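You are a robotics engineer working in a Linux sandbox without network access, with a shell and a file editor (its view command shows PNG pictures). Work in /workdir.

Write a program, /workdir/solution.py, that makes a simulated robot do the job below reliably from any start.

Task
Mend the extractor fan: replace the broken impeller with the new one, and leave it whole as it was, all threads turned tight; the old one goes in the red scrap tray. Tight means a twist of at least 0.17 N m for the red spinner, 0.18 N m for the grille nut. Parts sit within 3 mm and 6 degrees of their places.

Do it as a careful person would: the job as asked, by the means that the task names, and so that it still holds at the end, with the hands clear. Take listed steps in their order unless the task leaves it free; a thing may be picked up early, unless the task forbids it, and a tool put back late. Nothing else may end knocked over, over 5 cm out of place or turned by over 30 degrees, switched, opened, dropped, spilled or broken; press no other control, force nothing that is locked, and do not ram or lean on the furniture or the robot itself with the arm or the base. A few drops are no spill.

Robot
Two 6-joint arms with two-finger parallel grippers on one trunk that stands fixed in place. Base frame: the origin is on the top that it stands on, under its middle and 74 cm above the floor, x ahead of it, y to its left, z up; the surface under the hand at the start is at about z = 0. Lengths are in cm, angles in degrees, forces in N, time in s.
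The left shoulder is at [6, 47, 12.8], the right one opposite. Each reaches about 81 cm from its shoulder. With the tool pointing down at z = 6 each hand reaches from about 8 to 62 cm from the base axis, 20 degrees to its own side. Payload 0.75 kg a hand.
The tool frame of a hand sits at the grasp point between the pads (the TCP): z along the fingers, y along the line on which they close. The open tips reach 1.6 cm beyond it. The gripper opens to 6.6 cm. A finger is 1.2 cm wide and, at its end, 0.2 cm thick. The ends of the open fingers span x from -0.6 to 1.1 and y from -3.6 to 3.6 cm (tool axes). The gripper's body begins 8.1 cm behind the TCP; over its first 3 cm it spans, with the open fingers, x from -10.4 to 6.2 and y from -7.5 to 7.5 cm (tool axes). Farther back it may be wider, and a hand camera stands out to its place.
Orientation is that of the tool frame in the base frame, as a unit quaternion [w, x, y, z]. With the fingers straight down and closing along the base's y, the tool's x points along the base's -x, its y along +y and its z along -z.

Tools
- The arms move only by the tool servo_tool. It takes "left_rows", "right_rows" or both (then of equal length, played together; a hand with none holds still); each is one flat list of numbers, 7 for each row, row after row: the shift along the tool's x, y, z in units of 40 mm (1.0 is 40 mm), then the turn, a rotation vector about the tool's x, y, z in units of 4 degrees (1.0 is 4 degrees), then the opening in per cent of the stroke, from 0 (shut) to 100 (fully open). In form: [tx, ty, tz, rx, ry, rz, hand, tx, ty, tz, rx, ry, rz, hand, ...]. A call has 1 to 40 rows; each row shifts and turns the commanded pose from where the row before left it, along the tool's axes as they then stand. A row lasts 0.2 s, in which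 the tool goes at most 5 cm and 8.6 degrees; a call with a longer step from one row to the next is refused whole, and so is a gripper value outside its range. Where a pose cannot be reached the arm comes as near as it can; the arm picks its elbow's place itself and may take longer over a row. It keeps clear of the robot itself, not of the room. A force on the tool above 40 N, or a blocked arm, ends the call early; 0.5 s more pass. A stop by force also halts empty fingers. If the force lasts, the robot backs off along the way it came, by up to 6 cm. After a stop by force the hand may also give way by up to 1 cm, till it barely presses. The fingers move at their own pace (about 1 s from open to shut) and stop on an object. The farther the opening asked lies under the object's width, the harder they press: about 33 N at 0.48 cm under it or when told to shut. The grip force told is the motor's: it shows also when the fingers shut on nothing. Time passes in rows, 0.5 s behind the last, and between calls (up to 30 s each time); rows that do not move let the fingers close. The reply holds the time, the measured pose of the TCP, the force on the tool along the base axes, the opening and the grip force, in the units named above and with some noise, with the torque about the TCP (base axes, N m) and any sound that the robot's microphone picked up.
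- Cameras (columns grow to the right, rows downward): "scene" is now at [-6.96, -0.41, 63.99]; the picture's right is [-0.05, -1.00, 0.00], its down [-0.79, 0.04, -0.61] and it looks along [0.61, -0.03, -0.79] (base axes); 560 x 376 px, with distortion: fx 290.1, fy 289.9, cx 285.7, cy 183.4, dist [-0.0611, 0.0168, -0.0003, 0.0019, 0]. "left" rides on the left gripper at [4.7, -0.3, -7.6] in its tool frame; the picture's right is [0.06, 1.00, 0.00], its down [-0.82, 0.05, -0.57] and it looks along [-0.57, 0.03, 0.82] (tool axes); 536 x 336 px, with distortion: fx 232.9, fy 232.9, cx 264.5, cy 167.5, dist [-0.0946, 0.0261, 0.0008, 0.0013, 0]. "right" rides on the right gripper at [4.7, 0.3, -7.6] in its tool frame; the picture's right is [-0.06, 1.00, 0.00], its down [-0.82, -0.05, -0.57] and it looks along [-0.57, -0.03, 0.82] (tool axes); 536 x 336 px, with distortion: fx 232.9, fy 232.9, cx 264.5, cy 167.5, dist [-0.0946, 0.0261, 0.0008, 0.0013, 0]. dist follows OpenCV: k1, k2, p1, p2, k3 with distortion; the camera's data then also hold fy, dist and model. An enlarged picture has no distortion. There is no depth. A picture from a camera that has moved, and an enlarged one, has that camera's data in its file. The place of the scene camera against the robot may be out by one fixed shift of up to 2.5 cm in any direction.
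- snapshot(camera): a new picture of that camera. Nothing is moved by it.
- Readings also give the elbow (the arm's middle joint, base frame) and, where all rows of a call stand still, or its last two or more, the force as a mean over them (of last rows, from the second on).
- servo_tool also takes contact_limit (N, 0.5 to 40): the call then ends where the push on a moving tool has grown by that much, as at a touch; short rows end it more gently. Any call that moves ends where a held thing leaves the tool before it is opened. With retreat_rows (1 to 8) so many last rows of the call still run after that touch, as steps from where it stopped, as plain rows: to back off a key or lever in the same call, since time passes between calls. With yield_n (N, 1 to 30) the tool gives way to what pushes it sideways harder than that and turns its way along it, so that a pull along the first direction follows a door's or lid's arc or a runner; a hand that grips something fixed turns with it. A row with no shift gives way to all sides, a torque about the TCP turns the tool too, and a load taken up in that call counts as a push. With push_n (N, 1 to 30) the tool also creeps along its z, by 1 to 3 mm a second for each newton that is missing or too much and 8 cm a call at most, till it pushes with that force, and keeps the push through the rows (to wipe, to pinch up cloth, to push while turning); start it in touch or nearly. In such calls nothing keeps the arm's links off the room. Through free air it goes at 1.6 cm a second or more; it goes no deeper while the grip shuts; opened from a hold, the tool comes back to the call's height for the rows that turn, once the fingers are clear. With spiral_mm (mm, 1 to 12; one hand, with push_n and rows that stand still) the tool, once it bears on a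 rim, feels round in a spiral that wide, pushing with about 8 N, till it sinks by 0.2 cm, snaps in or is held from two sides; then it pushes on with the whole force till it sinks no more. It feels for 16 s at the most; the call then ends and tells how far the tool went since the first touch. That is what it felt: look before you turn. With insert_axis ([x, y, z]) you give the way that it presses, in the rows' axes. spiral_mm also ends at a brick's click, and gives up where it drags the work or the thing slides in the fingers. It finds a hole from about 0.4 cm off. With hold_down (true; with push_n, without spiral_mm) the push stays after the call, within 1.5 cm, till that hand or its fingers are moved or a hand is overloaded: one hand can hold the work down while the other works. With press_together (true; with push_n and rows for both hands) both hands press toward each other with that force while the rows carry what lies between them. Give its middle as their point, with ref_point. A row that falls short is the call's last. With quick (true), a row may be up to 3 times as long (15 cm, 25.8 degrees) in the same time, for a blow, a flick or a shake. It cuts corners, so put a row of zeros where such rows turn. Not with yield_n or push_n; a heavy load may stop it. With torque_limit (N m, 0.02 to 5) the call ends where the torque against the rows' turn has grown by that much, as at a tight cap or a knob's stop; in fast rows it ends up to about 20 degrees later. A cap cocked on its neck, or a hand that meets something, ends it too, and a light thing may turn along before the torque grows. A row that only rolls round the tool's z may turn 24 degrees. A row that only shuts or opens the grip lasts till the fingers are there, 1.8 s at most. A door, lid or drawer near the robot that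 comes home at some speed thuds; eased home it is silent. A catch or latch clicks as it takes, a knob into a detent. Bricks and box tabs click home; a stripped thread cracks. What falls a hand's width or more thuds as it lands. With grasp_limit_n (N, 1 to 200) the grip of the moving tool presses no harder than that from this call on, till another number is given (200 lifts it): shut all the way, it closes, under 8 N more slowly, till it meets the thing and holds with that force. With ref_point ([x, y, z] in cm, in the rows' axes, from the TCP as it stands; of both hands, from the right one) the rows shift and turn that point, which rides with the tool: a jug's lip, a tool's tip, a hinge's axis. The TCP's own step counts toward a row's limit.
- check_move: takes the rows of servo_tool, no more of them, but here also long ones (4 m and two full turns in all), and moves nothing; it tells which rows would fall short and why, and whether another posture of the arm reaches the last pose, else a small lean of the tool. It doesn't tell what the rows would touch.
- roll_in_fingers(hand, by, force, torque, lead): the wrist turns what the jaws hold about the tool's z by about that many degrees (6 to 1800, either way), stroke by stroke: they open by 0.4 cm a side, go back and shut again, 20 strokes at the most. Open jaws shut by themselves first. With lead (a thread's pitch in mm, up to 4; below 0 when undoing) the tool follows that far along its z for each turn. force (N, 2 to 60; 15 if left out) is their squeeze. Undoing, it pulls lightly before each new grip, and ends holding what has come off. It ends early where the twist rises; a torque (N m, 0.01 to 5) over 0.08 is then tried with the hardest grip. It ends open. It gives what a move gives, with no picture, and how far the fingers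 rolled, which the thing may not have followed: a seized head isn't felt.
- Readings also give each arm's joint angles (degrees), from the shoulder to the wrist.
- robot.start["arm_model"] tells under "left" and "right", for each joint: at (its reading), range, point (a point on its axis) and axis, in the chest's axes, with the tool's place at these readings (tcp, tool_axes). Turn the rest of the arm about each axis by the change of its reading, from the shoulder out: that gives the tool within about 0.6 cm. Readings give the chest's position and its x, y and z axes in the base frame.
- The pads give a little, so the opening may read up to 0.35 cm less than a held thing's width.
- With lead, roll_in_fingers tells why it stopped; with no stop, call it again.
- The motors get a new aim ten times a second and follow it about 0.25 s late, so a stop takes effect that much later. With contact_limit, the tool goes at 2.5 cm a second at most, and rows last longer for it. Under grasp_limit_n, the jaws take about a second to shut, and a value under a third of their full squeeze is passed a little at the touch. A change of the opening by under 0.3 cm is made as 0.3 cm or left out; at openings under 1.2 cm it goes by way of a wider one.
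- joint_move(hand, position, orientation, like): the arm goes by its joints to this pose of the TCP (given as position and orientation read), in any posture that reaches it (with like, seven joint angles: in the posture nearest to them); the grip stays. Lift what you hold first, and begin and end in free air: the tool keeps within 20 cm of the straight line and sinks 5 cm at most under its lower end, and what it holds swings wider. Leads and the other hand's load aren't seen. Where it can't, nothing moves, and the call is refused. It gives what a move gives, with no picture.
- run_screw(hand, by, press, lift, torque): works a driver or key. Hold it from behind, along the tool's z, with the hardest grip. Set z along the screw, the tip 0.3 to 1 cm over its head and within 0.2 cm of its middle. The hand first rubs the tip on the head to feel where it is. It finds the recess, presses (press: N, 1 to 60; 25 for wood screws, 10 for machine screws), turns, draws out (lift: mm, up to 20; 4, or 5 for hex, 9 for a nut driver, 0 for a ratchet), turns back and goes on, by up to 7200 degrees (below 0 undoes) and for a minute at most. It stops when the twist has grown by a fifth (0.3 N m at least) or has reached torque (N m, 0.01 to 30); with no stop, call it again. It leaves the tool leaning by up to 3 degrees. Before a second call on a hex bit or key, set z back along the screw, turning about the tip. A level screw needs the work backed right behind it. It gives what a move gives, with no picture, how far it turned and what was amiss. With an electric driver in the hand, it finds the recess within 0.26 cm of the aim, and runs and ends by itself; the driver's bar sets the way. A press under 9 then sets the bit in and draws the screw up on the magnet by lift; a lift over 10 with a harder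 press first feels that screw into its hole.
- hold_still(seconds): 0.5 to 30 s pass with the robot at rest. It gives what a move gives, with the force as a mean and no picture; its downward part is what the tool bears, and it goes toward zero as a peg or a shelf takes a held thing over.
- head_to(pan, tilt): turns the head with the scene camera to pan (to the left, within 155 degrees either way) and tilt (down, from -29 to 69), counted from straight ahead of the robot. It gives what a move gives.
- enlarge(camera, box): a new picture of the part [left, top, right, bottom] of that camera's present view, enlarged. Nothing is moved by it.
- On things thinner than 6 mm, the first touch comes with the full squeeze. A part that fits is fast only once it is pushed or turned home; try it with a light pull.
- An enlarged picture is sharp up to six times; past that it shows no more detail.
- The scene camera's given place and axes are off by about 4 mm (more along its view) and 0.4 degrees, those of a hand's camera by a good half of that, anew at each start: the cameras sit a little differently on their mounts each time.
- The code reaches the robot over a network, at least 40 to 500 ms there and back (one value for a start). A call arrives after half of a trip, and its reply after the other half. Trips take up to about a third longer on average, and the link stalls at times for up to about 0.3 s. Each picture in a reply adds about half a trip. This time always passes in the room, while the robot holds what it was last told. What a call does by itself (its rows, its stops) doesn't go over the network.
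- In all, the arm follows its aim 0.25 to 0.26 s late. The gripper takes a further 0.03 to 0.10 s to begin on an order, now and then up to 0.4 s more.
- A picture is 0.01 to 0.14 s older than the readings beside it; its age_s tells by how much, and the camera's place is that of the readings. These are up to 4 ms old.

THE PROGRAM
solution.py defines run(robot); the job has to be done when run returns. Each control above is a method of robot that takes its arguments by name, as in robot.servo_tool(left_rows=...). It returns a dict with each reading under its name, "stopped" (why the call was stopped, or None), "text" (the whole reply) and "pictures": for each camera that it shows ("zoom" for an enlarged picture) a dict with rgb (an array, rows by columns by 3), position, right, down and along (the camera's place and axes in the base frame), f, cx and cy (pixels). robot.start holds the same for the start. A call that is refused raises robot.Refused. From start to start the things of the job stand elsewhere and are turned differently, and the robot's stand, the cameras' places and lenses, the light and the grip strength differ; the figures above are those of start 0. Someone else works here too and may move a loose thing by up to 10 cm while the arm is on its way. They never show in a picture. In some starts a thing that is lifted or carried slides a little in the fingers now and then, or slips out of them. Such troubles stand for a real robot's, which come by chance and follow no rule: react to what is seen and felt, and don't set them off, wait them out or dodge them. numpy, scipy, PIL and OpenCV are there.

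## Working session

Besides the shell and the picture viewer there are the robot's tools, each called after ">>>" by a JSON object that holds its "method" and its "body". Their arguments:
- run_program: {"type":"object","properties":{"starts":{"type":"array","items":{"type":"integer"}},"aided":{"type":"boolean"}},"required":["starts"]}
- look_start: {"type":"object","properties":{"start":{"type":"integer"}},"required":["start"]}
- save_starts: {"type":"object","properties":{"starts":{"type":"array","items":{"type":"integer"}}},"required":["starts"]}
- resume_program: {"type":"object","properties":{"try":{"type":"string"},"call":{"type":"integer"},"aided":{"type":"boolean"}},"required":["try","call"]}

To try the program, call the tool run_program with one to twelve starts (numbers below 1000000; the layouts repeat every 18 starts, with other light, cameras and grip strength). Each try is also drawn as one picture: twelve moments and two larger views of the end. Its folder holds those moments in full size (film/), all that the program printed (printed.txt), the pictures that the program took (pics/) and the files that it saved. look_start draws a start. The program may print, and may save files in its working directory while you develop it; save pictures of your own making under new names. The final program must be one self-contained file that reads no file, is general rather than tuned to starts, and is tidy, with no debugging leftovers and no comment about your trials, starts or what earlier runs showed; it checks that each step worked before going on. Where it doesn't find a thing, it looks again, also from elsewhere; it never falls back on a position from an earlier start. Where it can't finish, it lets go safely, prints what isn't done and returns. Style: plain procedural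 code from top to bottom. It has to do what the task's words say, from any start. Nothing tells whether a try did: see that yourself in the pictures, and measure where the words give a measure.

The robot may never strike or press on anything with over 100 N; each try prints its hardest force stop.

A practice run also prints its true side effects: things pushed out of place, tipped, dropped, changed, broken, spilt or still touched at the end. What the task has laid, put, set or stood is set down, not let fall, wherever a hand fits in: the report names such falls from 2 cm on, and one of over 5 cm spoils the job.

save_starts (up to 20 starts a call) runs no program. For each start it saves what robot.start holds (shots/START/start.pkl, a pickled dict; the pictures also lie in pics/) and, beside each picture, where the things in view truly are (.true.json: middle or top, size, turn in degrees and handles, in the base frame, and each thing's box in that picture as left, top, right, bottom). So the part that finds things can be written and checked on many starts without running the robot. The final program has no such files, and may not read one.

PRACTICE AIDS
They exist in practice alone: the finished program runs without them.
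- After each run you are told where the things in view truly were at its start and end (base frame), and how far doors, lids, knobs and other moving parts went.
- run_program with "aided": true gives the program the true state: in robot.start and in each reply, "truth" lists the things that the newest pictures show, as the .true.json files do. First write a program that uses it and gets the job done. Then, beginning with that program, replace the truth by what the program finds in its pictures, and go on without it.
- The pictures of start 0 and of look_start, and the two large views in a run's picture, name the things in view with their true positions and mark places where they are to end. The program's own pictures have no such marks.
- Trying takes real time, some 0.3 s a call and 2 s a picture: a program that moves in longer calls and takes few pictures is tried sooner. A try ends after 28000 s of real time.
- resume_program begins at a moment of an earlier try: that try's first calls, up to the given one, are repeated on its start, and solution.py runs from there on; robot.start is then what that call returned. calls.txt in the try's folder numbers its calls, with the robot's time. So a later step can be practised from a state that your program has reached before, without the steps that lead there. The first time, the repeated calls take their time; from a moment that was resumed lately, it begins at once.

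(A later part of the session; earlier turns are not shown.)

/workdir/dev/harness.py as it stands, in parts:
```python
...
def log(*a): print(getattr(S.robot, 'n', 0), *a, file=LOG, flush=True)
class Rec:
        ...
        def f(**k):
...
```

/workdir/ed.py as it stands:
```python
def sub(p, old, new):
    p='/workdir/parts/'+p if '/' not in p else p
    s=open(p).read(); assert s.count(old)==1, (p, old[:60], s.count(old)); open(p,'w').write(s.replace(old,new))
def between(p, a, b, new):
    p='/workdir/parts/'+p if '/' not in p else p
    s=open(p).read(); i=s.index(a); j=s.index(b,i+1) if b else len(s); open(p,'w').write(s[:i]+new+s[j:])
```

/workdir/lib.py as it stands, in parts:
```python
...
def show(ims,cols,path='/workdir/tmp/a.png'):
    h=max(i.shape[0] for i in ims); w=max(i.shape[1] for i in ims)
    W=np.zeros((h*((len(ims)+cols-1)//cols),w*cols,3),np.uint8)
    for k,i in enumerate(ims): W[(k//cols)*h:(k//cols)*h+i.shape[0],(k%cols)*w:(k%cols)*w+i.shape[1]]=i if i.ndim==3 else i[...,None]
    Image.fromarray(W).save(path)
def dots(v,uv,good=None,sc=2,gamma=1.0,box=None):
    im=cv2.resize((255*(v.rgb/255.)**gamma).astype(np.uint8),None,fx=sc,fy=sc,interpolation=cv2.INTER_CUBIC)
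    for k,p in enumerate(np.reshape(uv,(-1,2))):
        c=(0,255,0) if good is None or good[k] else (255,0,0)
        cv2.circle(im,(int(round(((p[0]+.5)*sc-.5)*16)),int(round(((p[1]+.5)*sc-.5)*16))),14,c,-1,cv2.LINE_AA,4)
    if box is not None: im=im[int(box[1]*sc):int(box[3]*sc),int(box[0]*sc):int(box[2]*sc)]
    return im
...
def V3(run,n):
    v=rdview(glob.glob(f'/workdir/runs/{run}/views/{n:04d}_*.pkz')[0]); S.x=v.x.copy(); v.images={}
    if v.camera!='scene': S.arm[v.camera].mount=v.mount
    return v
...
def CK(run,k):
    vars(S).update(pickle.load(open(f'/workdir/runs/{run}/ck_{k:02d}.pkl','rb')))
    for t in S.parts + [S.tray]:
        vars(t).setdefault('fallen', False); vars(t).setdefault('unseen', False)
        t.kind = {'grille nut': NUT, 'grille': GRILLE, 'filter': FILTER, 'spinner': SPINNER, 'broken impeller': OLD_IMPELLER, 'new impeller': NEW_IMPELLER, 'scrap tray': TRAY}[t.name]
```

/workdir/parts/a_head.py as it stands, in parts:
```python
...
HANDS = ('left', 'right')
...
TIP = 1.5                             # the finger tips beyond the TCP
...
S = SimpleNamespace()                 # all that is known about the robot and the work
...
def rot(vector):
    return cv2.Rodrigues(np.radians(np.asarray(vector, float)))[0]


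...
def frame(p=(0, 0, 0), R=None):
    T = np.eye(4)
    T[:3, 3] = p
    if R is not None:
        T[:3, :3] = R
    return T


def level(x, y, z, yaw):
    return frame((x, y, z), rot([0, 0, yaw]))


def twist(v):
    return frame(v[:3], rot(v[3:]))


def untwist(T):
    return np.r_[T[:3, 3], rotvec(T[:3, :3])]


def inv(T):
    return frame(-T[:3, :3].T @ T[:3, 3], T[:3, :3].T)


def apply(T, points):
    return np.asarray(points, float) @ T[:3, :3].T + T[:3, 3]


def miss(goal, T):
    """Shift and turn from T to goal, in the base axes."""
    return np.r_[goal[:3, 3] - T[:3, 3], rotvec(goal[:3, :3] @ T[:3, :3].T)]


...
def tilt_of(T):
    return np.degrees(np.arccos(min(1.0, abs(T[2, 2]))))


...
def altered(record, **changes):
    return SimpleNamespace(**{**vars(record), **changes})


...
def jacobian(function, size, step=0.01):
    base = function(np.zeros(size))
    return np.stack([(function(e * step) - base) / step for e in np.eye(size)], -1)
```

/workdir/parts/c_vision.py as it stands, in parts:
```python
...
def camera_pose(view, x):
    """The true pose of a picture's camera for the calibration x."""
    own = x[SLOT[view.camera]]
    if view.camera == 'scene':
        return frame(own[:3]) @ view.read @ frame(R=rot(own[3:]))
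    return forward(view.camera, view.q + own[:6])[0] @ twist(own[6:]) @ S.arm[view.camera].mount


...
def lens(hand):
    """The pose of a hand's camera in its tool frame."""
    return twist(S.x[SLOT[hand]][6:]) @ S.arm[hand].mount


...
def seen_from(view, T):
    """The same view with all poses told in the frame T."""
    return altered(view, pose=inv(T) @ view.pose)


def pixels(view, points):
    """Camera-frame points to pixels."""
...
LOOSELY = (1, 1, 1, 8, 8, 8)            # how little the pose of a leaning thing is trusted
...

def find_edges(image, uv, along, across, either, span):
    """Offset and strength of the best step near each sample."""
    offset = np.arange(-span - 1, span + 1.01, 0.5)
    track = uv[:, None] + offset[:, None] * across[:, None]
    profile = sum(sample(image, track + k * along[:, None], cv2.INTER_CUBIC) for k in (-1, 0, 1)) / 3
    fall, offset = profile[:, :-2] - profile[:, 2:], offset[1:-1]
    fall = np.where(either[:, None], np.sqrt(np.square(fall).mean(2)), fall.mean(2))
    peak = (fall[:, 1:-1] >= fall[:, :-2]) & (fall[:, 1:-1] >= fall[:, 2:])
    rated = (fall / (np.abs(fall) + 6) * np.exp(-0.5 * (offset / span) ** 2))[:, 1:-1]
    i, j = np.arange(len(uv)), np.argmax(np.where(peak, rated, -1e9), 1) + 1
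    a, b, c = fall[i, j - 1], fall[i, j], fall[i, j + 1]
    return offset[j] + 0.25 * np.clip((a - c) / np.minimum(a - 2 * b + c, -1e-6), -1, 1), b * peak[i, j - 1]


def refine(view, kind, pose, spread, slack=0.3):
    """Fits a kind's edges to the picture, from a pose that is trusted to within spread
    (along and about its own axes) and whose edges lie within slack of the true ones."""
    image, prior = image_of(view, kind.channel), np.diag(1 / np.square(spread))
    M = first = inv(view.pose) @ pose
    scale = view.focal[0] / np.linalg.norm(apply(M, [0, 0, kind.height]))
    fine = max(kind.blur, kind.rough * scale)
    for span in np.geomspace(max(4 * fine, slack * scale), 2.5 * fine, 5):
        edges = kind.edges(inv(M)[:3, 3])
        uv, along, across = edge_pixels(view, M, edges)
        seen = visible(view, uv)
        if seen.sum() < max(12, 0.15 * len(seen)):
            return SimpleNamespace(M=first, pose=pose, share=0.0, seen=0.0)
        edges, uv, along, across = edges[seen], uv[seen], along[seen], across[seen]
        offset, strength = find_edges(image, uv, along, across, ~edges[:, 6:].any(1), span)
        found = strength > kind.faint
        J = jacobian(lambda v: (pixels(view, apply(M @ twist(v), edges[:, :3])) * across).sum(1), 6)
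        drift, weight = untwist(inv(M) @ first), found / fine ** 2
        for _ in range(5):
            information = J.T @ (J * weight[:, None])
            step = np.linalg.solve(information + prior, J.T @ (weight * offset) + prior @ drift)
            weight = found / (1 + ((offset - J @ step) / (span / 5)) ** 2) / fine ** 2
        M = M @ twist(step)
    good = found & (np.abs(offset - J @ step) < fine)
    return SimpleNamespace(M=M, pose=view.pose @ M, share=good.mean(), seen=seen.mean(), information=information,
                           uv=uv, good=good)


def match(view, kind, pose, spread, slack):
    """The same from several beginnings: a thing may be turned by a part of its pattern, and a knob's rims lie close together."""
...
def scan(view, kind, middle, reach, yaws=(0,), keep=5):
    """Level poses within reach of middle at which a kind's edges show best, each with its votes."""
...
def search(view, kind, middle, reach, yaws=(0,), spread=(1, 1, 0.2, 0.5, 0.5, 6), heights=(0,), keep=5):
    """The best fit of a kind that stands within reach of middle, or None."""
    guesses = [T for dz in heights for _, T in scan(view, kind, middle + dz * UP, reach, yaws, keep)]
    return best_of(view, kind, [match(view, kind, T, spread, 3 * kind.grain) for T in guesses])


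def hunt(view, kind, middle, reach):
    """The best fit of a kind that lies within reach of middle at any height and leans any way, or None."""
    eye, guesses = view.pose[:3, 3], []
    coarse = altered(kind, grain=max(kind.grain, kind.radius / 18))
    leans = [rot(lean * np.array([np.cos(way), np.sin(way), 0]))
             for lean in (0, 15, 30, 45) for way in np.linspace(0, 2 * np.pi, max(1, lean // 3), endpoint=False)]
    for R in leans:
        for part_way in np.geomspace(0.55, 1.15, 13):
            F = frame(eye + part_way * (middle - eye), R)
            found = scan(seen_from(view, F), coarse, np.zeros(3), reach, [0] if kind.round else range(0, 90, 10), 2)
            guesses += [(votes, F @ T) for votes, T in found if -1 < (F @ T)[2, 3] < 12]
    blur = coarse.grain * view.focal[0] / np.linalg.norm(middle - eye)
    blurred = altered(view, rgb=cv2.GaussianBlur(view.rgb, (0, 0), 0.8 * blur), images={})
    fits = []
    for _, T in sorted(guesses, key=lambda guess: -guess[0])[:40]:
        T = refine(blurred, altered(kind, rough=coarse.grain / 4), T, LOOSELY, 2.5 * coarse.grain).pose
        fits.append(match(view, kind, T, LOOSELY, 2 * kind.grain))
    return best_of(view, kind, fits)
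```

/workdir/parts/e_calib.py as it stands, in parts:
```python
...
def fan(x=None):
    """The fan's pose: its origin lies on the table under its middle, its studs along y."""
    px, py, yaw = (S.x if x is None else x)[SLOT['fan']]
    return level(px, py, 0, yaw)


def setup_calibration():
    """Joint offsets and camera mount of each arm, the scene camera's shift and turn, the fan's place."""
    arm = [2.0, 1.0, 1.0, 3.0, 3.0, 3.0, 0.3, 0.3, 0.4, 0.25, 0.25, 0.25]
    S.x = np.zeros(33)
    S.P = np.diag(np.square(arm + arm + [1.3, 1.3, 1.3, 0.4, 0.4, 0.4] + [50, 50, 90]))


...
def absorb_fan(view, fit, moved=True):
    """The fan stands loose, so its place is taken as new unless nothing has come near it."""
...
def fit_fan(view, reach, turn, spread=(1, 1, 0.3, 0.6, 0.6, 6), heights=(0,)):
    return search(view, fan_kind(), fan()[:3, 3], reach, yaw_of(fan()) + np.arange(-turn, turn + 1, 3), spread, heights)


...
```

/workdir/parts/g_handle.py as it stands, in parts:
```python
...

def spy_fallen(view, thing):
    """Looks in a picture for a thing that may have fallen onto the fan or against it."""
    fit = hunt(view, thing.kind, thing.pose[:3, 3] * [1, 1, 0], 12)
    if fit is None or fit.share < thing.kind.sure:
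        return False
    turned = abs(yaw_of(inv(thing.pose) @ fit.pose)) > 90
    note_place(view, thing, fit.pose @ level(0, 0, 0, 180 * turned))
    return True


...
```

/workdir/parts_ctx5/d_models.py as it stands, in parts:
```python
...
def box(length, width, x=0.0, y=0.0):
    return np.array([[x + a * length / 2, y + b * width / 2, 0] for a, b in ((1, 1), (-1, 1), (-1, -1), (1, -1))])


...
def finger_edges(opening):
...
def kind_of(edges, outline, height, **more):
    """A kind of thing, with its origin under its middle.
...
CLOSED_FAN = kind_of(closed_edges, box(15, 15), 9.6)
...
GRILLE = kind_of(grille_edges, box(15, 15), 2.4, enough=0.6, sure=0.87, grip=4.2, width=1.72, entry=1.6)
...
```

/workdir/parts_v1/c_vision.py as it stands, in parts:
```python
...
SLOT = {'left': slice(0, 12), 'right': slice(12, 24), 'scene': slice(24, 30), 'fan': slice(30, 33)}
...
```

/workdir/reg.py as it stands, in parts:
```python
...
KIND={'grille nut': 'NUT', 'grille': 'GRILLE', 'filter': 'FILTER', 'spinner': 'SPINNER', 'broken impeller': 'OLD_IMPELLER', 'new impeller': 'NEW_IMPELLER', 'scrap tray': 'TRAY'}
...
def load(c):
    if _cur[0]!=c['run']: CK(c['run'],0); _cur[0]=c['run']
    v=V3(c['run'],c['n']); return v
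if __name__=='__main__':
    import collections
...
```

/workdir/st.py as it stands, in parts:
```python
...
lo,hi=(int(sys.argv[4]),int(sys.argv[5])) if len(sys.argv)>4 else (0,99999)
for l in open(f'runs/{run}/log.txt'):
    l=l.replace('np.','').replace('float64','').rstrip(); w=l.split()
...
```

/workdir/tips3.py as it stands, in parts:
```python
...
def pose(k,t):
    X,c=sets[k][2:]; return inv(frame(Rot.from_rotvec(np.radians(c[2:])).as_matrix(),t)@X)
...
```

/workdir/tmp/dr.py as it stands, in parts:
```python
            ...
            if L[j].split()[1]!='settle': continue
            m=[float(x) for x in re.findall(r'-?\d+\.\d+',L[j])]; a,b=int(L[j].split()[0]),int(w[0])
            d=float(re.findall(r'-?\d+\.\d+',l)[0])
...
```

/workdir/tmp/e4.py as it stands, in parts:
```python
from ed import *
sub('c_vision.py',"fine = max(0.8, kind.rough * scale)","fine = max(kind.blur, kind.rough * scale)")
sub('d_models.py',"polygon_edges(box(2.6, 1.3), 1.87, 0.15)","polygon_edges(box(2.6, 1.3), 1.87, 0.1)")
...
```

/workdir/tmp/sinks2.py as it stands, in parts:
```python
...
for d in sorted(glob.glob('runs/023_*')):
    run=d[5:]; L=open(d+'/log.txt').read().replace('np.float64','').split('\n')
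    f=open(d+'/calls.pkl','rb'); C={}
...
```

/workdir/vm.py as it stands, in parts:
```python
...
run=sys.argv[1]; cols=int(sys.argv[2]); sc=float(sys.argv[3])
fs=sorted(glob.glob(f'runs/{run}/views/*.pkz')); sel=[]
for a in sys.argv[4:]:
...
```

View /workdir/tmp/a.png

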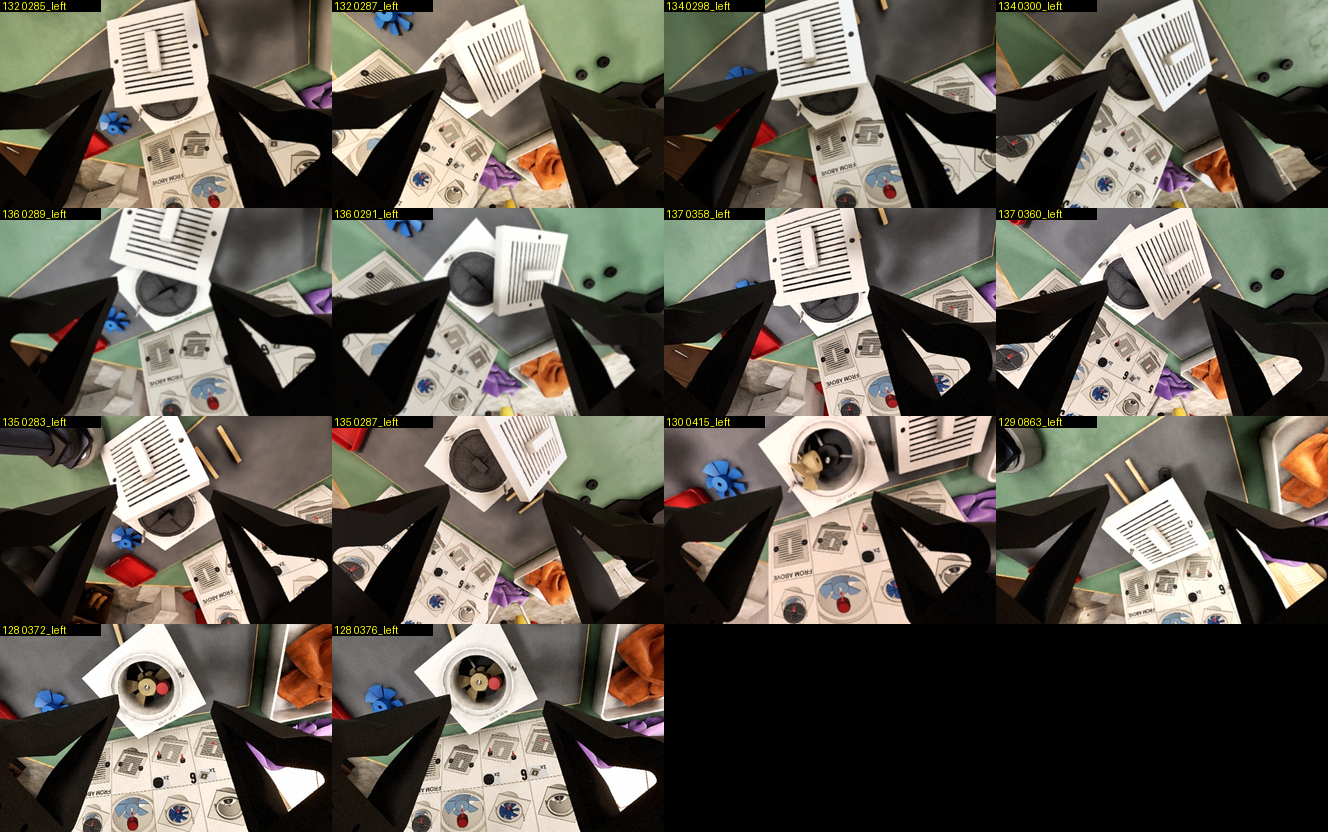

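```bash
cd /workdir && grep -c DROPPED runs/024*/log.txt | tr '\n' ' ' | sed 's/runs.024_start//g; s/.log.txt//g'; echo; grep -c INJECT runs/024*/log.txt | tr '\n' ' ' | sed 's/runs.024_start//g; s/.log.txt//g'; echo; awk '$1>=843 && $1<=857' runs/024_start129/mycalls.txt | cut -c1-260; awk '$1>=838 && $1<=857' runs/024_start129/log.txt | sed 's/np.float64//g' | grep -v "!!" | cut -c1-170;  head -c 1500 runs/024_start137/log.txt | sed 's/np.float64//g' | cut -c1-200; grep -h "surveyed\|free_spot" runs/024_start137/log.txt | head -20 | cut -c1-100
```

```text
126:3 127:3 128:1 129:3 130:1 131:3 132:1 133:4 134:1 135:1 136:1 137:1 
126:1 127:3 128:1 129:3 130:1 131:3 132:1 133:3 134:1 135:1 136:1 137:1 
843 servo_tool 1410.1 {'left_rows': 9} [9.11, 25.16, 4.79] [-1.3, -1.7, 2.1] [0.07, -0.02, 0.04] 3.79   follow
844 snapshot None {'camera': 'left'}       sight
845 enlarge None {'camera': 'left', 'box': [155, 53, 352, 176]}      ['2.58 times; it has an f, cx and cy of its own'] sight
846 servo_tool 1412.5 {'left_rows': 2} [8.98, 25.26, 4.25] [0.7, -0.1, 2.2] [0.07, -0.02, -0.09] 3.79   follow
847 servo_tool 1413.5 {'left_rows': 2} [8.89, 25.13, 4.12] [0.4, 1.1, 1.3] [0.1, -0.04, 0.05] 3.79   follow
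848 servo_tool 1415.4 {'left_rows': 6, 'contact_limit': 10} [8.85, 25.18, 3.53] [-0.9, -1.5, 2.3] [0.1, 0.02, 0.08] 3.79   follow
849 servo_tool 1417.3 {'left_rows': 6, 'contact_limit': 10} [9.03, 25.15, 2.92] [-0.5, -0.3, 2.8] [0.07, 0.04, 0.02] 3.79   follow
850 servo_tool 1419.2 {'left_rows': 6, 'contact_limit': 10} [8.97, 25.25, 2.32] [-1.1, -0.8, 5.7] [0.11, -0.09, 0.07] 3.79   follow
851 servo_tool 1420.5 {'left_rows': 3, 'contact_limit': 10} [8.98, 25.25, 2.33] [-0.1, 0.5, 0.7] [-0.08, -0.03, 0.04] 3.79 stopped in row 3 (left hand): the force on the tool changed by as much as was asked; the commanded pose now lies on the row's line, as fa
852 servo_tool 1421.5 {'left_rows': 2} [8.95, 25.23, 2.3] [-0.6, 4.9, 27.1] [0.69, -0.42, 0.31] 3.85   follow
853 servo_tool 1422.6 {'left_rows': 2} [8.94, 25.24, 2.29] [-0.6, 7.5, 37.6] [0.83, -0.73, 0.33] 3.88   follow
854 servo_tool 1423.7 {'left_rows': 2} [8.95, 25.24, 2.29] [-3.1, 15.6, 35.0] [0.62, -0.62, 0.1] 3.86   follow
855 servo_tool 1424.8 {'left_rows': 2} [8.95, 25.25, 2.31] [1.7, 0.8, 3.9] [0.05, -0.13, 0.06] 3.82 stopped in row 2 (left hand): the force on the tool passed its limit at 40 N (the readings are from after the stop); the commanded pose is now the measured one 
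856 servo_tool 1426.7 {'left_rows': 5} [8.95, 25.1, 2.33] [0.0, -1.6, 2.9] [0.07, 0.0, 0.0] 2.48  ['stops so far: 1, the hardest at 40 N'] stay
857 servo_tool 1428.6 {'left_rows': 6} [8.85, 25.19, 3.7] [-1.3, 0.5, -3.4] [-0.07, -0.05, 0.03] 2.48  ['stops so far: 1, the hardest at 40 N'] follow
838 mount ('left', 'grille', True, 'T[gril [27.8, 16.2] z7.2 y93.0 t0]')
838 CK 10 1401.0 1630
838 ===== 10 install grille nut
840 seek_fan ('left', 840, ([1.0, 0.82], [0.03, 0.01, 0.0, -0.19, -0.03, -0.04], [27.29, 16.42, -177.41]), 'T[hous [27.8, 16.2] z0.7 y93.0 t0]')
842 spy (842, 'grille nut', 2.5, True, [9.0, 25.8, 0.0, -48.44, 0.0], 'T[gril [9.6, 25.7] z0.0 y129.0 t0]')
845 spy (845, 'grille nut', 1.5, True, [9.02, 25.93, 0.15, -20.86, 0.0], 'T[gril [9.6, 25.7] z0.0 y129.0 t0]')
847 settle (True, [-0.01, 0.08, 0.12, 0.23, 0.1, -0.05])
851 sink ([0.0, 0.29], [9.09, 25.97, 2.24, -51.6, 0.32], [-0.07, -0.04], [-0.1, 0.5, 0.7])
855 settle (False, [-0.06, -0.05, -0.28, -0.11, 0.38, -0.1])
855 reach_round ('left', 'grille nut', True, 'T[gril [9.6, 25.7] z0.0 y129.0 t0]')
856 shut (True, 2.48)
857 take ('left', 'grille nut', True, 'T[gril [9.5, 25.8] z1.4 y129.0 t0]')
15 absorb_fingers [0.75, 0.19, -0.22, -1.12, 1.19, -0.94, 0.14, 0.4, -0.12, -0.02, 0.02, 0.0]
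28 absorb_fingers [0.0, -0.34, 0.29, 1.5, -1.75, -1.62, -0.21, -0.04, 0.04, -0.06, 0.28, -0.01]
32 surveyed [33.48, -23.13, 0.7, 0.15, 0.0]
33 surveyed [28.07, 3.84, 0.0, 0.16, 0.0]
34 surveyed [23.2, -12.36, 0.7, 0.0, 0.0]
34 LETGO Traceback (most recent call last):|  File "solution.py", line 1717, in persist|    return step(*arguments)|  File "solution.py", line 1655, in get_ready|    plan_spots()|    ~~~~~~~~~~^^|  Fi
50 absorb_fingers [0.7, 0.21, -0.26, -1.13, 1.2, -0.96, 0.13, 0.41, -0.12, -0.03, 0.04, 0.01]
63 absorb_fingers [-0.01, -0.26, 0.15, 1.48, -1.62, -1.6, -0.19, -0.04, 0.04, -0.09, 0.25, -0.01]
67 surveyed [33.45, -23.15, 0.7, 0.06, 0.0]
68 surveyed [28.06, 3.81, 0.0, 0.11, 0.0]
69 surveyed [23.19, -12.36, 0.7, 0.0, 0.0]
69 LETGO Traceback (most recent call last):|  File "solution.py", line 1717, in persist|    return step(*arguments)|  File "solution.py", line 1655, in get_ready|    plan_spots()|    ~~~~~~~~~~^^|  Fi
32 surveyed [33.48, -23.13, 0.7, 0.15, 0.0]
33 surveyed [28.07, 3.84, 0.0, 0.16, 0.0]
34 surveyed [23.2, -12.36, 0.7, 0.0, 0.0]
34 LETGO Traceback (most recent call last):|  File "solution.py", line 1717, in persist|    return s
67 surveyed [33.45, -23.15, 0.7, 0.06, 0.0]
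68 surveyed [28.06, 3.81, 0.0, 0.11, 0.0]
69 surveyed [23.19, -12.36, 0.7, 0.0, 0.0]
69 LETGO Traceback (most recent call last):|  File "solution.py", line 1717, in persist|    return s
102 surveyed [33.44, -23.16, 0.7, 0.14, 0.0]
103 surveyed [27.73, 3.76, 0.0, 0.1, 0.0]
104 surveyed [23.19, -12.38, 0.7, 0.0, 0.0]
104 free_spot ('broken impeller', [17.25, -4.5, 0.7, -0.0, 0.0])
104 free_spot ('grille', [3.25, 15.75, 0.0, -0.0, 0.0])
104 free_spot ('filter', [34.25, 21.75, 0.7, -0.0, 0.0])
104 free_spot ('grille nut', [9.5, 27.5, 0.0, -0.0, 0.0])
104 free_spot ('grille nut', [4.0, 27.5, 0.0, -0.0, 0.0])
104 free_spot ('spinner', [25.75, 26.5, 0.7, -0.0, 0.0])
124 free_spot ('grille nut', [9.5, 27.5, 0.0, -0.0, 0.0])
238 free_spot ('grille nut', [4.0, 27.5, 0.0, -0.0, 0.0])
339 free_spot ('grille', [3.25, 15.75, 0.0, -0.0, 0.0])
```

```bash
cd /workdir
grep -h "DROPPED\|INJECT" runs/024_start126/log.txt runs/024_start133/log.txt | cut -c1-150; python3 st.py 024_start126 3 3 385 442 | cut -c1-330 | tail -12; python3 st.py 024_start133 2 2 268 330 | grep -v "^ *[0-9]*:\(REACH\|TAKE\)[_A-Z]*-FAIL" | cut -c1-300 | tail -8
cat > tmp/fing.py <<'E'
from reg import *
import zlib
ims=[]
for d in sorted(glob.glob('runs/02[234]_*')):
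    run=d[5:]; L=[l for l in open(d+'/log.txt') if 'absorb_fingers' in l or 'LETGO' in l][:2]
    try: CK(run,0)
    except Exception: continue
    lo=0; out=[]
    for l,h in zip(L,HANDS):
        n=int(l.split()[0]); fs=[f for f in sorted(glob.glob(d+f'/views/*_{h}.pkz')) if int(f.split('/')[-1][:4])<=n]
        vs=[V3(run,int(f.split('/')[-1][:4])) for f in fs]
        view = altered(vs[-1], pose=lens(h), rgb=np.percentile([v.rgb for v in vs], 75, axis=0), images={}, hidden=np.zeros_like(vs[-1].hidden))
        fingers = kind_of(lambda eye: finger_edges(view.gap), box(1, 1), TIP)
        fit = refine(view, fingers, np.eye(4), [1, 1, 1, 0.01, 0.01, 0.01], 0.6); fit = refine(view, fingers, fit.pose, [1, 1, 1, 0.01, 0.01, 0.01], 0.2)
        out.append(round(fit.share,2))
        if fit.share<.7: ims.append(dots(altered(view,rgb=view.rgb.astype(np.uint8)),fit.uv,fit.good,3,.7,(140,90,400,200)))
    print(run[-3:],*out,end=' | ')
if ims: show(ims,2)
E
python3 tmp/fing.py
```

```text
141 DROPPED grille nut [14.51, 3.83, 4.5, -48.92, 0.29] 0.0 T[gril [14.3, 3.9] z0.0 y-80.0 t0]
286 DROPPED grille nut [14.61, -4.26, 13.11, -50.36, 0.91] 0.0 T[gril [14.3, -4.1] z0.0 y-174.0 t0]
348 INJECT filter 3.5
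348 DROPPED filter [36.91, 6.21, 15.6, -86.56, 0.99] 2.69 T[filt [36.1, 3.3] z5.6 y98.0 t26]
268 INJECT grille 8.6
268 DROPPED grille [19.26, 11.66, 17.77, 0.39, 0.37] 3.12 T[gril [12.2, 10.7] z0.0 y85.0 t29]
381 DROPPED spinner [33.09, 24.97, 5.15, -8.73, 0.53] 0.0 T[spin [32.0, 25.0] z0.7 y-35.0 t0]
511 INJECT new impeller 2.4
511 DROPPED new impeller [26.3, 6.84, 16.78, -44.61, 0.28] 4.46 T[new  [25.5, 7.6] z4.8 y165.0 t19]
875 INJECT grille nut 7.2
875 DROPPED grille nut [21.65, 13.56, 14.97, -88.68, 1.06] 3.78 T[gril [20.6, 13.9] z9.6 y-179.0 t0]

336 ===== 3 remove filter
 385:spy(2.5,ok 10.33,-12.63,0.0) 387:spy(1.5,ok 10.31,-12.62,0.06) T(10.2,-12.9 z0.0 y180 t0) 398:TAKE T(10.2,-12.8 z1.6 y180 t0)
 398:LETGO[<run_path>.Trouble: there is no room for the filter]
 402:hold(ok -0.0,-0.0,-2.3,0.25,-1.52 gap1.29) 408:sink(1.42 d-0.02,-0.06 F-0.1) 411:SET_DOWN T(10.1,-13.3 z0.0 y179 t0)
 spot(39.0,20.25) 414:spy(2.5,ok 10.3,-12.98,0.0) 416:spy(1.5,ok 10.29,-13.05,-0.01) T(10.1,-13.3 z0.0 y179 t0) 425:TAKE T(10.1,-13.3 z1.4 y179 t0)
 425:LETGO[<run_path>.Trouble: there is no room for the filter]
 429:hold(ok 0.01,-0.0,-2.22,0.07,-2.3 gap1.29) 435:sink(1.42 d0.0,-0.19 F3.2) 438:SET_DOWN T(10.1,-13.0 z0.0 y180 t0)
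 439 Traceback (most recent call last):

 268 DROPPED grille [19.26, 11.66, 17.77, 0.39, 0.37] 3.12 T[gril [12.2, 10.7] z0.0 y85.0 t29]
 spot(4.5,15.25) 272:spy(2.5,NO 19.26,11.64,0.7) T(12.2,10.7 z0.0 y85 t29) 272:spy(14,NO 19.26,11.64,0.7) T(12.2,10.7 z0.0 y85 t29) 272:SPY_FALLEN-FAIL T(12.2,10.7 z0.0 y85 t29)
 274:spy(2.5,NO 19.26,11.64,0.7) T(12.2,10.7 z0.0 y85 t29) 274:spy(14,NO 19.26,11.64,0.7) T(12.2,10.7 z0.0 y85 t29) 274:SPY_FALLEN-FAIL T(12.2,10.7 z0.0 y85 t29)
 276:spy(2.5,NO 19.26,11.64,0.7) T(12.2,10.7 z0.0 y85 t29) 276:spy(14,NO 19.26,11.64,0.7) T(12.2,10.7 z0.0 y85 t29) 276:SPY_FALLEN-FAIL T(12.2,10.7 z0.0 y85 t29)
 278:spy(2.5,NO 19.26,11.64,0.7) T(12.2,10.7 z0.0 y85 t29) 278:spy(14,NO 19.26,11.64,0.7) T(12.2,10.7 z0.0 y85 t29) 278:SPY_FALLEN T(12.2,10.7 z0.0 y85 t29)
 spot(4.5,15.25) 280:spy(2.5,ok 14.35,10.23,3.6) 282:spy(1.5,ok 14.47,10.39,3.62) T(12.2,10.7 z0.0 y85 t29) 288:TAKE T(11.2,11.0 z18.7 y86 t1)
 290:hold(ok -0.06,0.04,-4.23,0.24,1.23 gap1.73) 296:sink(1.25 d-0.05,0.13 F-1.2) 299:SET_DOWN T(3.3,15.4 z0.0 y90 t0)

t12 1.0 1.0 | rt2 1.0 1.0 | rt3 1.0 1.0 | rt4 1.0 1.0 | rt5 1.0 1.0 | rt6 1.0 1.0 | rt8 1.0 1.0 | rt9 1.0 1.0 | 111 1.0 1.0 | 112 0.97 1.0 | 113 1.0 1.0 | 114 1.0 1.0 | 116 1.0 1.0 | 117 1.0 1.0 | 118 1.0 1.0 | 119 1.0 1.0 | 121 1.0 1.0 | 123 1.0 1.0 | 124 1.0 1.0 | 125 1.0 1.0 | 126 0.9 1.0 | 127 1.0 1.0 | 128 1.0 1.0 | 129 1.0 1.0 | 130 1.0 0.99 | 131 1.0 0.43 | 132 1.0 1.0 | 133 1.0 1.0 | 134 1.0 1.0 | 135 1.0 1.0 | 136 0.98 1.0 | 137 1.0 1.0 | 
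```

View /workdir/tmp/a.png

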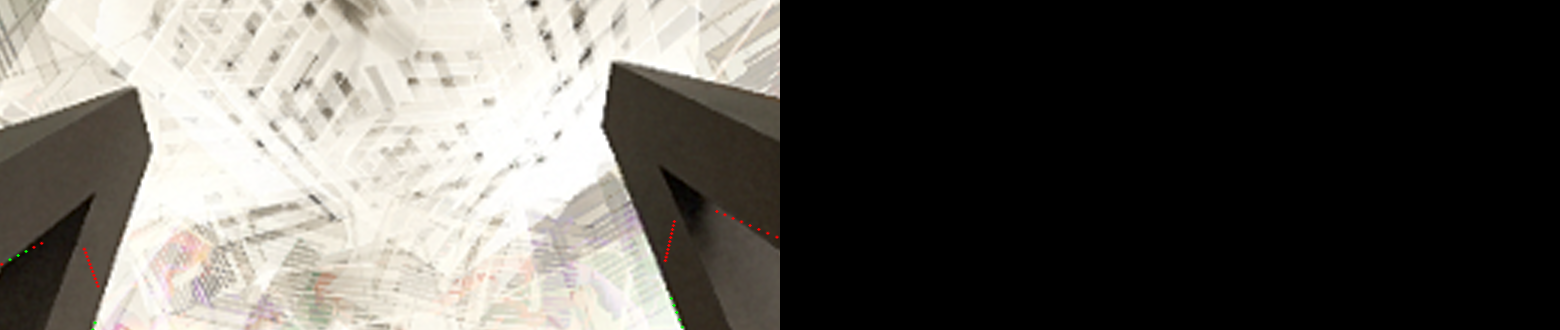

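```bash
cd /workdir && python3 - <<'E'
from ed import *
sub('c_vision.py','def find_edges(image, uv, along, across, either, span):','def find_edges(image, uv, along, across, either, span, faint):')
sub('c_vision.py','(np.abs(fall) + 6)','(np.abs(fall) + max(6, 1.5 * faint))')
sub('c_vision.py','~edges[:, 6:].any(1), span)','~edges[:, 6:].any(1), span, kind.faint)')
sub('e_calib.py','box(1, 1), TIP)','box(1, 1), TIP, faint=12.0)')
sub('/workdir/tmp/fing.py','box(1, 1), TIP)','box(1, 1), TIP, faint=12.0)')
E
python3 tmp/fing.py | tr '|' '\n' | grep -v "1.0 1.0"
cat > tmp/hcases.py <<'E'
from reg import *
def hcases():
    out=[]
    for d in sorted(glob.glob('runs/024_*')):
        c=0
        for l in open(d+'/log.txt'):
            l=l.replace('np.float64','')
            if 'DROPPED' in l: c=0; mid=[float(x) for x in re.findall(r'-?\d+\.\d+',l)[:2]]
            if ' spy_fallen ' in l:
                c+=1
                T=re.findall(r"T\[\w+ +\[(.*?)\] z(\S+) y(\S+) t(\d+)",l); name=re.findall(r"'(.*?)'",l)[0]
                if c<=4 and T and not (name=='broken impeller'): out.append(dict(run=d[5:],n=int(l.split()[0]),name=name,mid=np.r_[mid,0],T=[float(x) for x in T[0][0].split(',')]+[float(x) for x in T[0][1:]]))
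    return out
E
cat > tmp/hunt1.py <<'E'
import sys; sys.path.insert(0,'tmp')
from hcases import *
# brute force: where is the true pose, and how do the stages rate it
C=[c for c in hcases() if c['name']=='grille' and c['run'][-3:] in('132','134','136','137')][::2]
for c in C:
    v=load(c); x,y,z0,yaw,tilt=c['T']; best=None
    for way in range(0,360,15):
      for dz in(-1,0,1):
        R=rot(tilt*np.array([np.cos(np.radians(way)),np.sin(np.radians(way)),0]))@rot([0,0,yaw+90]); T=frame([x,y,7+dz]-2*R[:,2],R)
        f=refine(v,GRILLE,T,LOOSELY,.6)
        if best is None or f.share>best.share: best=f
    T=best.pose; eye=v.pose[:3,3]; n=T[:3,2]
    pw=(apply(T,[0,0,0])-eye)@n/((c['mid']-eye)@n); F=frame(eye+pw*(c['mid']-eye),T[:3,:3])
    g=scan(seen_from(v,F),altered(GRILLE,grain=.59),np.zeros(3),12,[0],2)
    print(c['run'][-3:],c['n'],round(best.share,2),round(best.seen,2),T[:3,3],round(tilt_of(T)),'partway',round(pw,2),'off',apply(inv(F),T[:3,3])[:2],[(round(float(a),2),b[:2,3]) for a,b in g])
E
python3 tmp/hunt1.py
```

```text
 112 0.97 1.0 
 126 0.9 1.0 
 131 1.0 0.42 
 136 0.98 1.0 
 
132 285 0.98 0.88 [23.19 10.74  5.98] 38 partway 0.81 off [-0.38  0.69] [(0.41, array([-0.59,  0.59])), (0.21, array([4.13, 1.18]))]
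132 289 0.57 1.0 [23.16 11.02  6.88] 39 partway 0.75 off [2.3  2.62] [(0.47, array([2.36, 2.36])), (0.25, array([6.49, 2.36]))]
134 298 0.96 0.85 [23.45  6.6   5.92] 40 partway 0.78 off [1.06 1.73] [(0.4, array([0.59, 1.77])), (0.21, array([-3.54,  1.77]))]
134 302 0.97 0.98 [23.44  6.56  5.97] 39 partway 0.74 off [3.84 3.85] [(0.46, array([3.54, 3.54])), (0.24, array([8.26, 3.54]))]
136 289 0.97 0.61 [20.94 13.68  5.  ] 31 partway 0.76 off [5.25 0.27] [(0.28, array([5.31, 0.59])), (0.24, array([-2.95,  0.59]))]
136 293 0.96 0.81 [20.84 13.73  4.87] 30 partway 0.74 off [6.87 3.22] [(0.39, array([6.49, 2.95])), (0.2, array([ 5.9 , 10.62]))]
137 358 0.97 0.83 [22.35  7.23  5.8 ] 38 partway 0.78 off [1.39 1.67] [(0.35, array([0.59, 2.36])), (0.2, array([4.72, 1.77]))]
137 362 0.97 1.0 [22.33  7.26  5.79] 38 partway 0.74 off [4.21 3.69] [(0.47, array([4.13, 3.54])), (0.26, array([8.85, 3.54]))]
```

```bash
cd /workdir && python3 - <<'E'
from ed import *
sub('c_vision.py','''        fits.append(match(view, kind, T, LOOSELY, 2 * kind.grain))
''','''        fits += [match(view, kind, T @ level(0, 0, 0, turn), LOOSELY, 3 * kind.grain) for turn in (0, 90)]
''')
E
cat > tmp/hunt2.py <<'E'
import sys; sys.path.insert(0,'tmp')
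from hcases import *
import time
from multiprocessing import Pool
def one(c):
    cv2.setNumThreads(1); v=load(c); kind=globals()[KIND[c['name']]]; t=time.time(); f=hunt(v,kind,c['mid'],12)
    if not f: return '%s %d %s NONE'%(c['run'][-3:],c['n'],c['name'])
    e=np.linalg.norm(apply(f.pose,[0,0,{'grille':2,'filter':.95}.get(c['name'],.7)])[:2]-c['T'][:2])
    return '%s %d %s %s %.2f/%.2f e%.1f t%d/%d %ds'%(c['run'][-3:],c['n'],c['name'][:8],'ok' if e<1.5 and abs(tilt_of(f.pose)-c['T'][4])<8 else 'BAD',f.share,f.seen,e,tilt_of(f.pose),c['T'][4],time.time()-t)
print(' | '.join(Pool(2).map(one,hcases(),1)))
E
time OMP_NUM_THREADS=1 python3 tmp/hunt2.py
cat > tmp/fing2.py <<'E'
from reg import *
run='024_start131'; CK(run,0); h='right'
vs=[V3(run,int(f.split('/')[-1][:4])) for f in sorted(glob.glob(f'runs/{run}/views/*_right.pkz'))[:6]]
view = altered(vs[-1], pose=lens(h), rgb=np.percentile([v.rgb for v in vs], 75, axis=0), images={}, hidden=np.zeros_like(vs[-1].hidden))
print(S.x[SLOT[h]], view.gap, vs[-1].n); a=pixels(view,apply(inv(lens(h)),finger_edges(view.gap)[:,:3])); CK(run,0); print(S.x[SLOT[h]]); b=pixels(view,apply(inv(lens(h)),finger_edges(view.gap)[:,:3]))
show([dots(altered(view,rgb=view.rgb.astype(np.uint8)),np.r_[a,b],[0]*len(a)+[1]*len(b),3,.7,(140,90,400,200))],1)
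E
python3 tmp/fing2.py
```

```text
126 352 filter ok 0.66/0.98 e0.5 t25/26 9s | 126 354 filter ok 0.84/1.00 e0.5 t25/26 9s | 127 288 grille ok 0.98/0.79 e0.2 t29/30 13s | 127 290 grille ok 0.98/0.91 e0.3 t29/30 13s | 127 292 grille ok 0.94/0.92 e0.2 t29/30 13s | 127 895 grille ok 0.97/0.90 e0.3 t34/35 13s | 129 312 filter ok 0.96/1.00 e0.6 t0/0 10s | 129 863 grille n BAD 0.88/1.00 e0.5 t9/0 23s | 129 935 grille n BAD 0.85/1.00 e0.4 t43/0 23s | 131 302 grille ok 1.00/0.94 e0.7 t28/28 13s | 131 342 filter ok 0.83/1.00 e0.7 t27/28 10s | 131 852 grille n ok 0.97/1.00 e0.5 t1/0 23s | 132 285 grille ok 0.98/0.90 e0.6 t37/37 13s | 132 287 grille ok 0.94/0.97 e0.6 t37/37 12s | 132 289 grille ok 0.97/1.00 e0.6 t37/37 13s | 132 291 grille ok 0.96/1.00 e0.6 t37/37 13s | 133 272 grille NONE | 133 274 grille NONE | 133 276 grille ok 0.84/0.91 e1.3 t29/29 13s | 133 278 grille ok 0.90/0.98 e1.2 t29/29 13s | 133 879 grille n ok 0.96/1.00 e1.3 t0/0 23s | 134 298 grille BAD 0.92/1.00 e10.5 t59/39 14s | 134 300 grille ok 0.97/0.92 e0.4 t39/39 13s | 134 302 grille ok 0.97/0.98 e0.4 t39/39 13s | 134 304 grille ok 0.97/1.00 e0.4 t39/39 12s | 135 283 grille BAD 0.93/1.00 e10.2 t62/42 13s | 135 285 grille BAD 0.67/0.78 e8.3 t76/42 13s | 135 287 grille ok 1.00/0.71 e0.4 t41/42 13s | 135 355 grille ok 0.95/0.98 e0.3 t41/42 13s | 136 289 grille ok 0.96/0.60 e0.3 t30/30 13s | 136 291 grille ok 0.93/0.83 e0.3 t30/30 13s | 136 293 grille ok 0.96/0.81 e0.2 t29/30 13s | 136 295 grille ok 0.95/0.81 e0.4 t30/30 12s | 137 358 grille ok 0.97/0.83 e0.3 t38/38 13s | 137 360 grille ok 0.96/0.92 e0.3 t38/38 13s | 137 362 grille ok 0.97/1.00 e0.3 t38/38 13s | 137 364 grille ok 0.98/1.00 e0.3 t38/38 12s
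[ 0.79 -2.4   0.86 -2.23  3.31  0.07  0.06  0.07  2.39  0.07 -0.38 -0.02] 6.6 28
[ 0.95  0.34  0.2  -2.33  1.34  0.03 -0.22 -0.01  0.01 -0.04 -0.29 -0.01]
real	4m28.991s
user	8m37.063s
sys	0m3.159s
```

View /workdir/tmp/a.png

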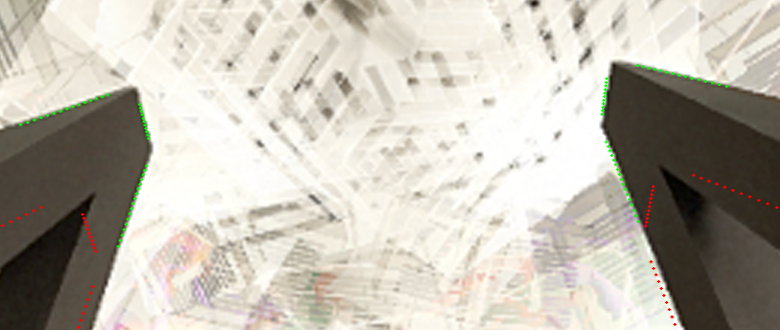

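```bash
cd /workdir && cat > tmp/cal5.py <<'E'
from reg import *
import sys
def replay(run,verbose):
    CK(run,0); S.grille.seated=True
    fs=sorted(glob.glob(f'runs/{run}/views/*.pkz')); setup_calibration(); out=[]; first={}
    L=[int(l.split()[0]) for l in open(f'runs/{run}/log.txt') if 'absorb_fingers' in l or 'LETGO' in l][:2]
    fs=[f for f in fs if int(f.split('/')[-1][:4])<=L[1]]
    P=S.P; x=S.x.copy(); ims=[]
    for f in fs:
        n=int(f.split('/')[-1][:4]); v=V3(run,n); S.x=x; v.pose=camera_pose(v,S.x)
        if v.camera=='scene':
            eye, sight = v.pose[:3, 3], v.pose[:3, 2]; fit=search(v,CLOSED_FAN,eye-sight*eye[2]/sight[2],42,range(-90,90,4),(1,1,1.5,.5,.5,6),keep=8); absorb_fan(v,fit); x=S.x.copy(); continue
        k=first.setdefault(v.camera,[]); fit=fit_fan(v,3 if k else 7,9,(3,3,3,6,6,6),(0,-1.5,1.5))
        if not fit or fit.share<=.8: out.append('-'); continue
        res=lambda x: untwist(inv(fit.M) @ inv(camera_pose(v, x)) @ fan(x))
        noise = np.linalg.inv(fit.information * 2 + 1e-3 * np.eye(6)); lever = jacobian(lambda u: untwist(inv(fit.M) @ twist(u) @ fit.M), 6); noise += lever @ np.diag(np.square([0.04] * 3 + [0.08] * 3)) @ lever.T
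        H=jacobian(lambda u: res(S.x+u),33); r=res(S.x); m=np.sqrt(r@np.linalg.solve(H@S.P@H.T+noise,r))
        out.append('%.2f:%.0f'%(fit.share,m))
        if verbose: print(n,v.camera,round(fit.share,2),round(fit.seen,2),r,round(m,1)); ims.append(dots(v,fit.uv,fit.good,1))
        absorb_fan(v,fit,moved=len(k)>2 and np.linalg.norm(miss(fit.pose, fan())[:2]) > 1.5); k.append(1); x=S.x.copy()
    if verbose: show(ims[6:],3)
    return run[-3:]+' '+' '.join(out).replace('0.','.').replace('1.00','1')
if __name__=='__main__':
    replay('024_start131',1)
    from multiprocessing import Pool
    print('\n'.join(Pool(2).starmap(replay,[(d[5:],0) for d in sorted(glob.glob('runs/02[34]_*'))])))
E
OMP_NUM_THREADS=1 python3 tmp/cal5.py | tail -31
```

```text
15 left 0.99 0.81 [-0.09  0.04 -0.02 -0.02  0.76 -0.05] 3.5
18 right 0.83 0.85 [ 0.09 -1.91 -0.75 -2.12 -1.31  0.42] 2.1
20 right 0.84 0.75 [ 0.31  0.59 -0.03  0.03 -0.01  0.02] 5.5
22 right 0.95 0.8 [-0.72 -0.54 -0.59 -0.61 -0.06 -0.12] 9.2
24 right 0.9 0.74 [ 0.12  0.18 -0.04 -0.07 -0.04 -0.03] 4.1
26 right 0.88 0.85 [-0.13  0.75  0.14 -0.08  0.   -0.  ] 9.3
28 right 0.9 0.89 [-0.21  0.4   0.01 -0.32  0.05 -0.12] 7.6
111 1:2 .99:2 1:2 1:2 1:2 .99:2 .98:2 .93:1 1:1 .92:1 .96:1 .99:1
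112 1:1 1:2 .98:2 .98:1 1:2 1:1 .97:2 .98:3 .93:3 .98:1 .94:2 .97:1
113 1:1 .98:2 .99:1 .94:1 1:1 1:2 .88:1 .89:1 .92:1 .91:1 .87:1 .99:1
114 1:1 .99:1 .96:3 1:2 1:2 1:1 .99:1 .96:2 .92:2 .85:2 .92:3 1:1
116 1:2 1:1 .96:1 .95:1 .94:1 1:1 .94:2 .91:2 .95:2 .93:2 .95:1 .97:3
117 1:1 .99:1 1:2 1:1 .98:2 .99:1 1:1 .99:2 1:1 .99:1 1:1 1:1
118 1:1 1:1 .97:2 .97:1 .96:2 .99:3 .98:2 1:2 .91:2 1:2 .96:1 .99:3
119 1:1 1:1 .96:3 .98:1 .96:2 .98:4 .98:1 .99:2 .94:2 1:2 1:2 .99:3
121 1:2 .99:2 1:2 .99:2 1:2 .99:2 .99:2 .99:2 1:1 1:0 .99:1 1:1
123 .99:1 1:1 1:1 1:2 .99:1 .99:3 .99:2 .97:2 1:2 .99:1 1:1 1:1
124 .99:2 .97:1 .97:2 .94:2 .99:2 .99:4 .85:2 .91:1 .97:2 .95:1 .87:2 .93:2
125 1:1 .98:2 .94:3 .97:2 .93:2 .98:4 .92:2 .98:2 .98:5 .98:3 .99:5 1:4
126 1:1 .91:2 .89:2 .94:3 .91:4 .99:4 .93:2 .94:2 .96:1 .94:2 .96:1 .98:2
127 1:2 .99:1 .94:1 .97:1 .96:1 1:1 .99:2 .98:2 1:1 .99:1 .95:1 1:1
128 1:1 1:0 .99:1 .99:1 1:2 1:1 1:2 .92:2 1:2 .92:1 .89:4 .99:2
129 1:1 1:1 1:2 1:1 1:2 1:1 .98:2 .93:1 1:1 .90:1 .97:1 .99:1
130 1:1 1:2 .97:3 .96:1 1:3 1:1 .99:2 1:2 .95:1 .98:1 .97:1 1:1
131 1:1 1:1 .98:1 .90:2 .97:2 .99:4 .83:2 .84:6 .95:9 .90:4 .88:9 .90:8
132 1:1 .99:2 .95:3 1:2 1:2 1:2 .99:2 1:1 .96:2 .97:1 .97:1 .99:1
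133 1:2 1:2 1:1 1:1 1:0 1:1 .99:1 .99:2 1:1 .96:1 1:1 1:1
134 1:2 .96:2 .91:3 .90:2 .92:2 .99:3 .93:2 .86:1 .92:2 .87:2 .91:3 .98:6
135 1:2 1:1 1:2 1:1 1:1 1:1 1:1 .99:2 1:2 1:2 .99:1 1:2
136 1:1 1:2 .97:4 .89:2 .92:3 .97:4 .99:2 1:2 .92:3 1:1 .99:2 1:3
137 1:1 .99:1 1:1 1:1 .99:1 1:1 .98:1 .99:2 .96:1 .97:2 .99:1 1:2
```

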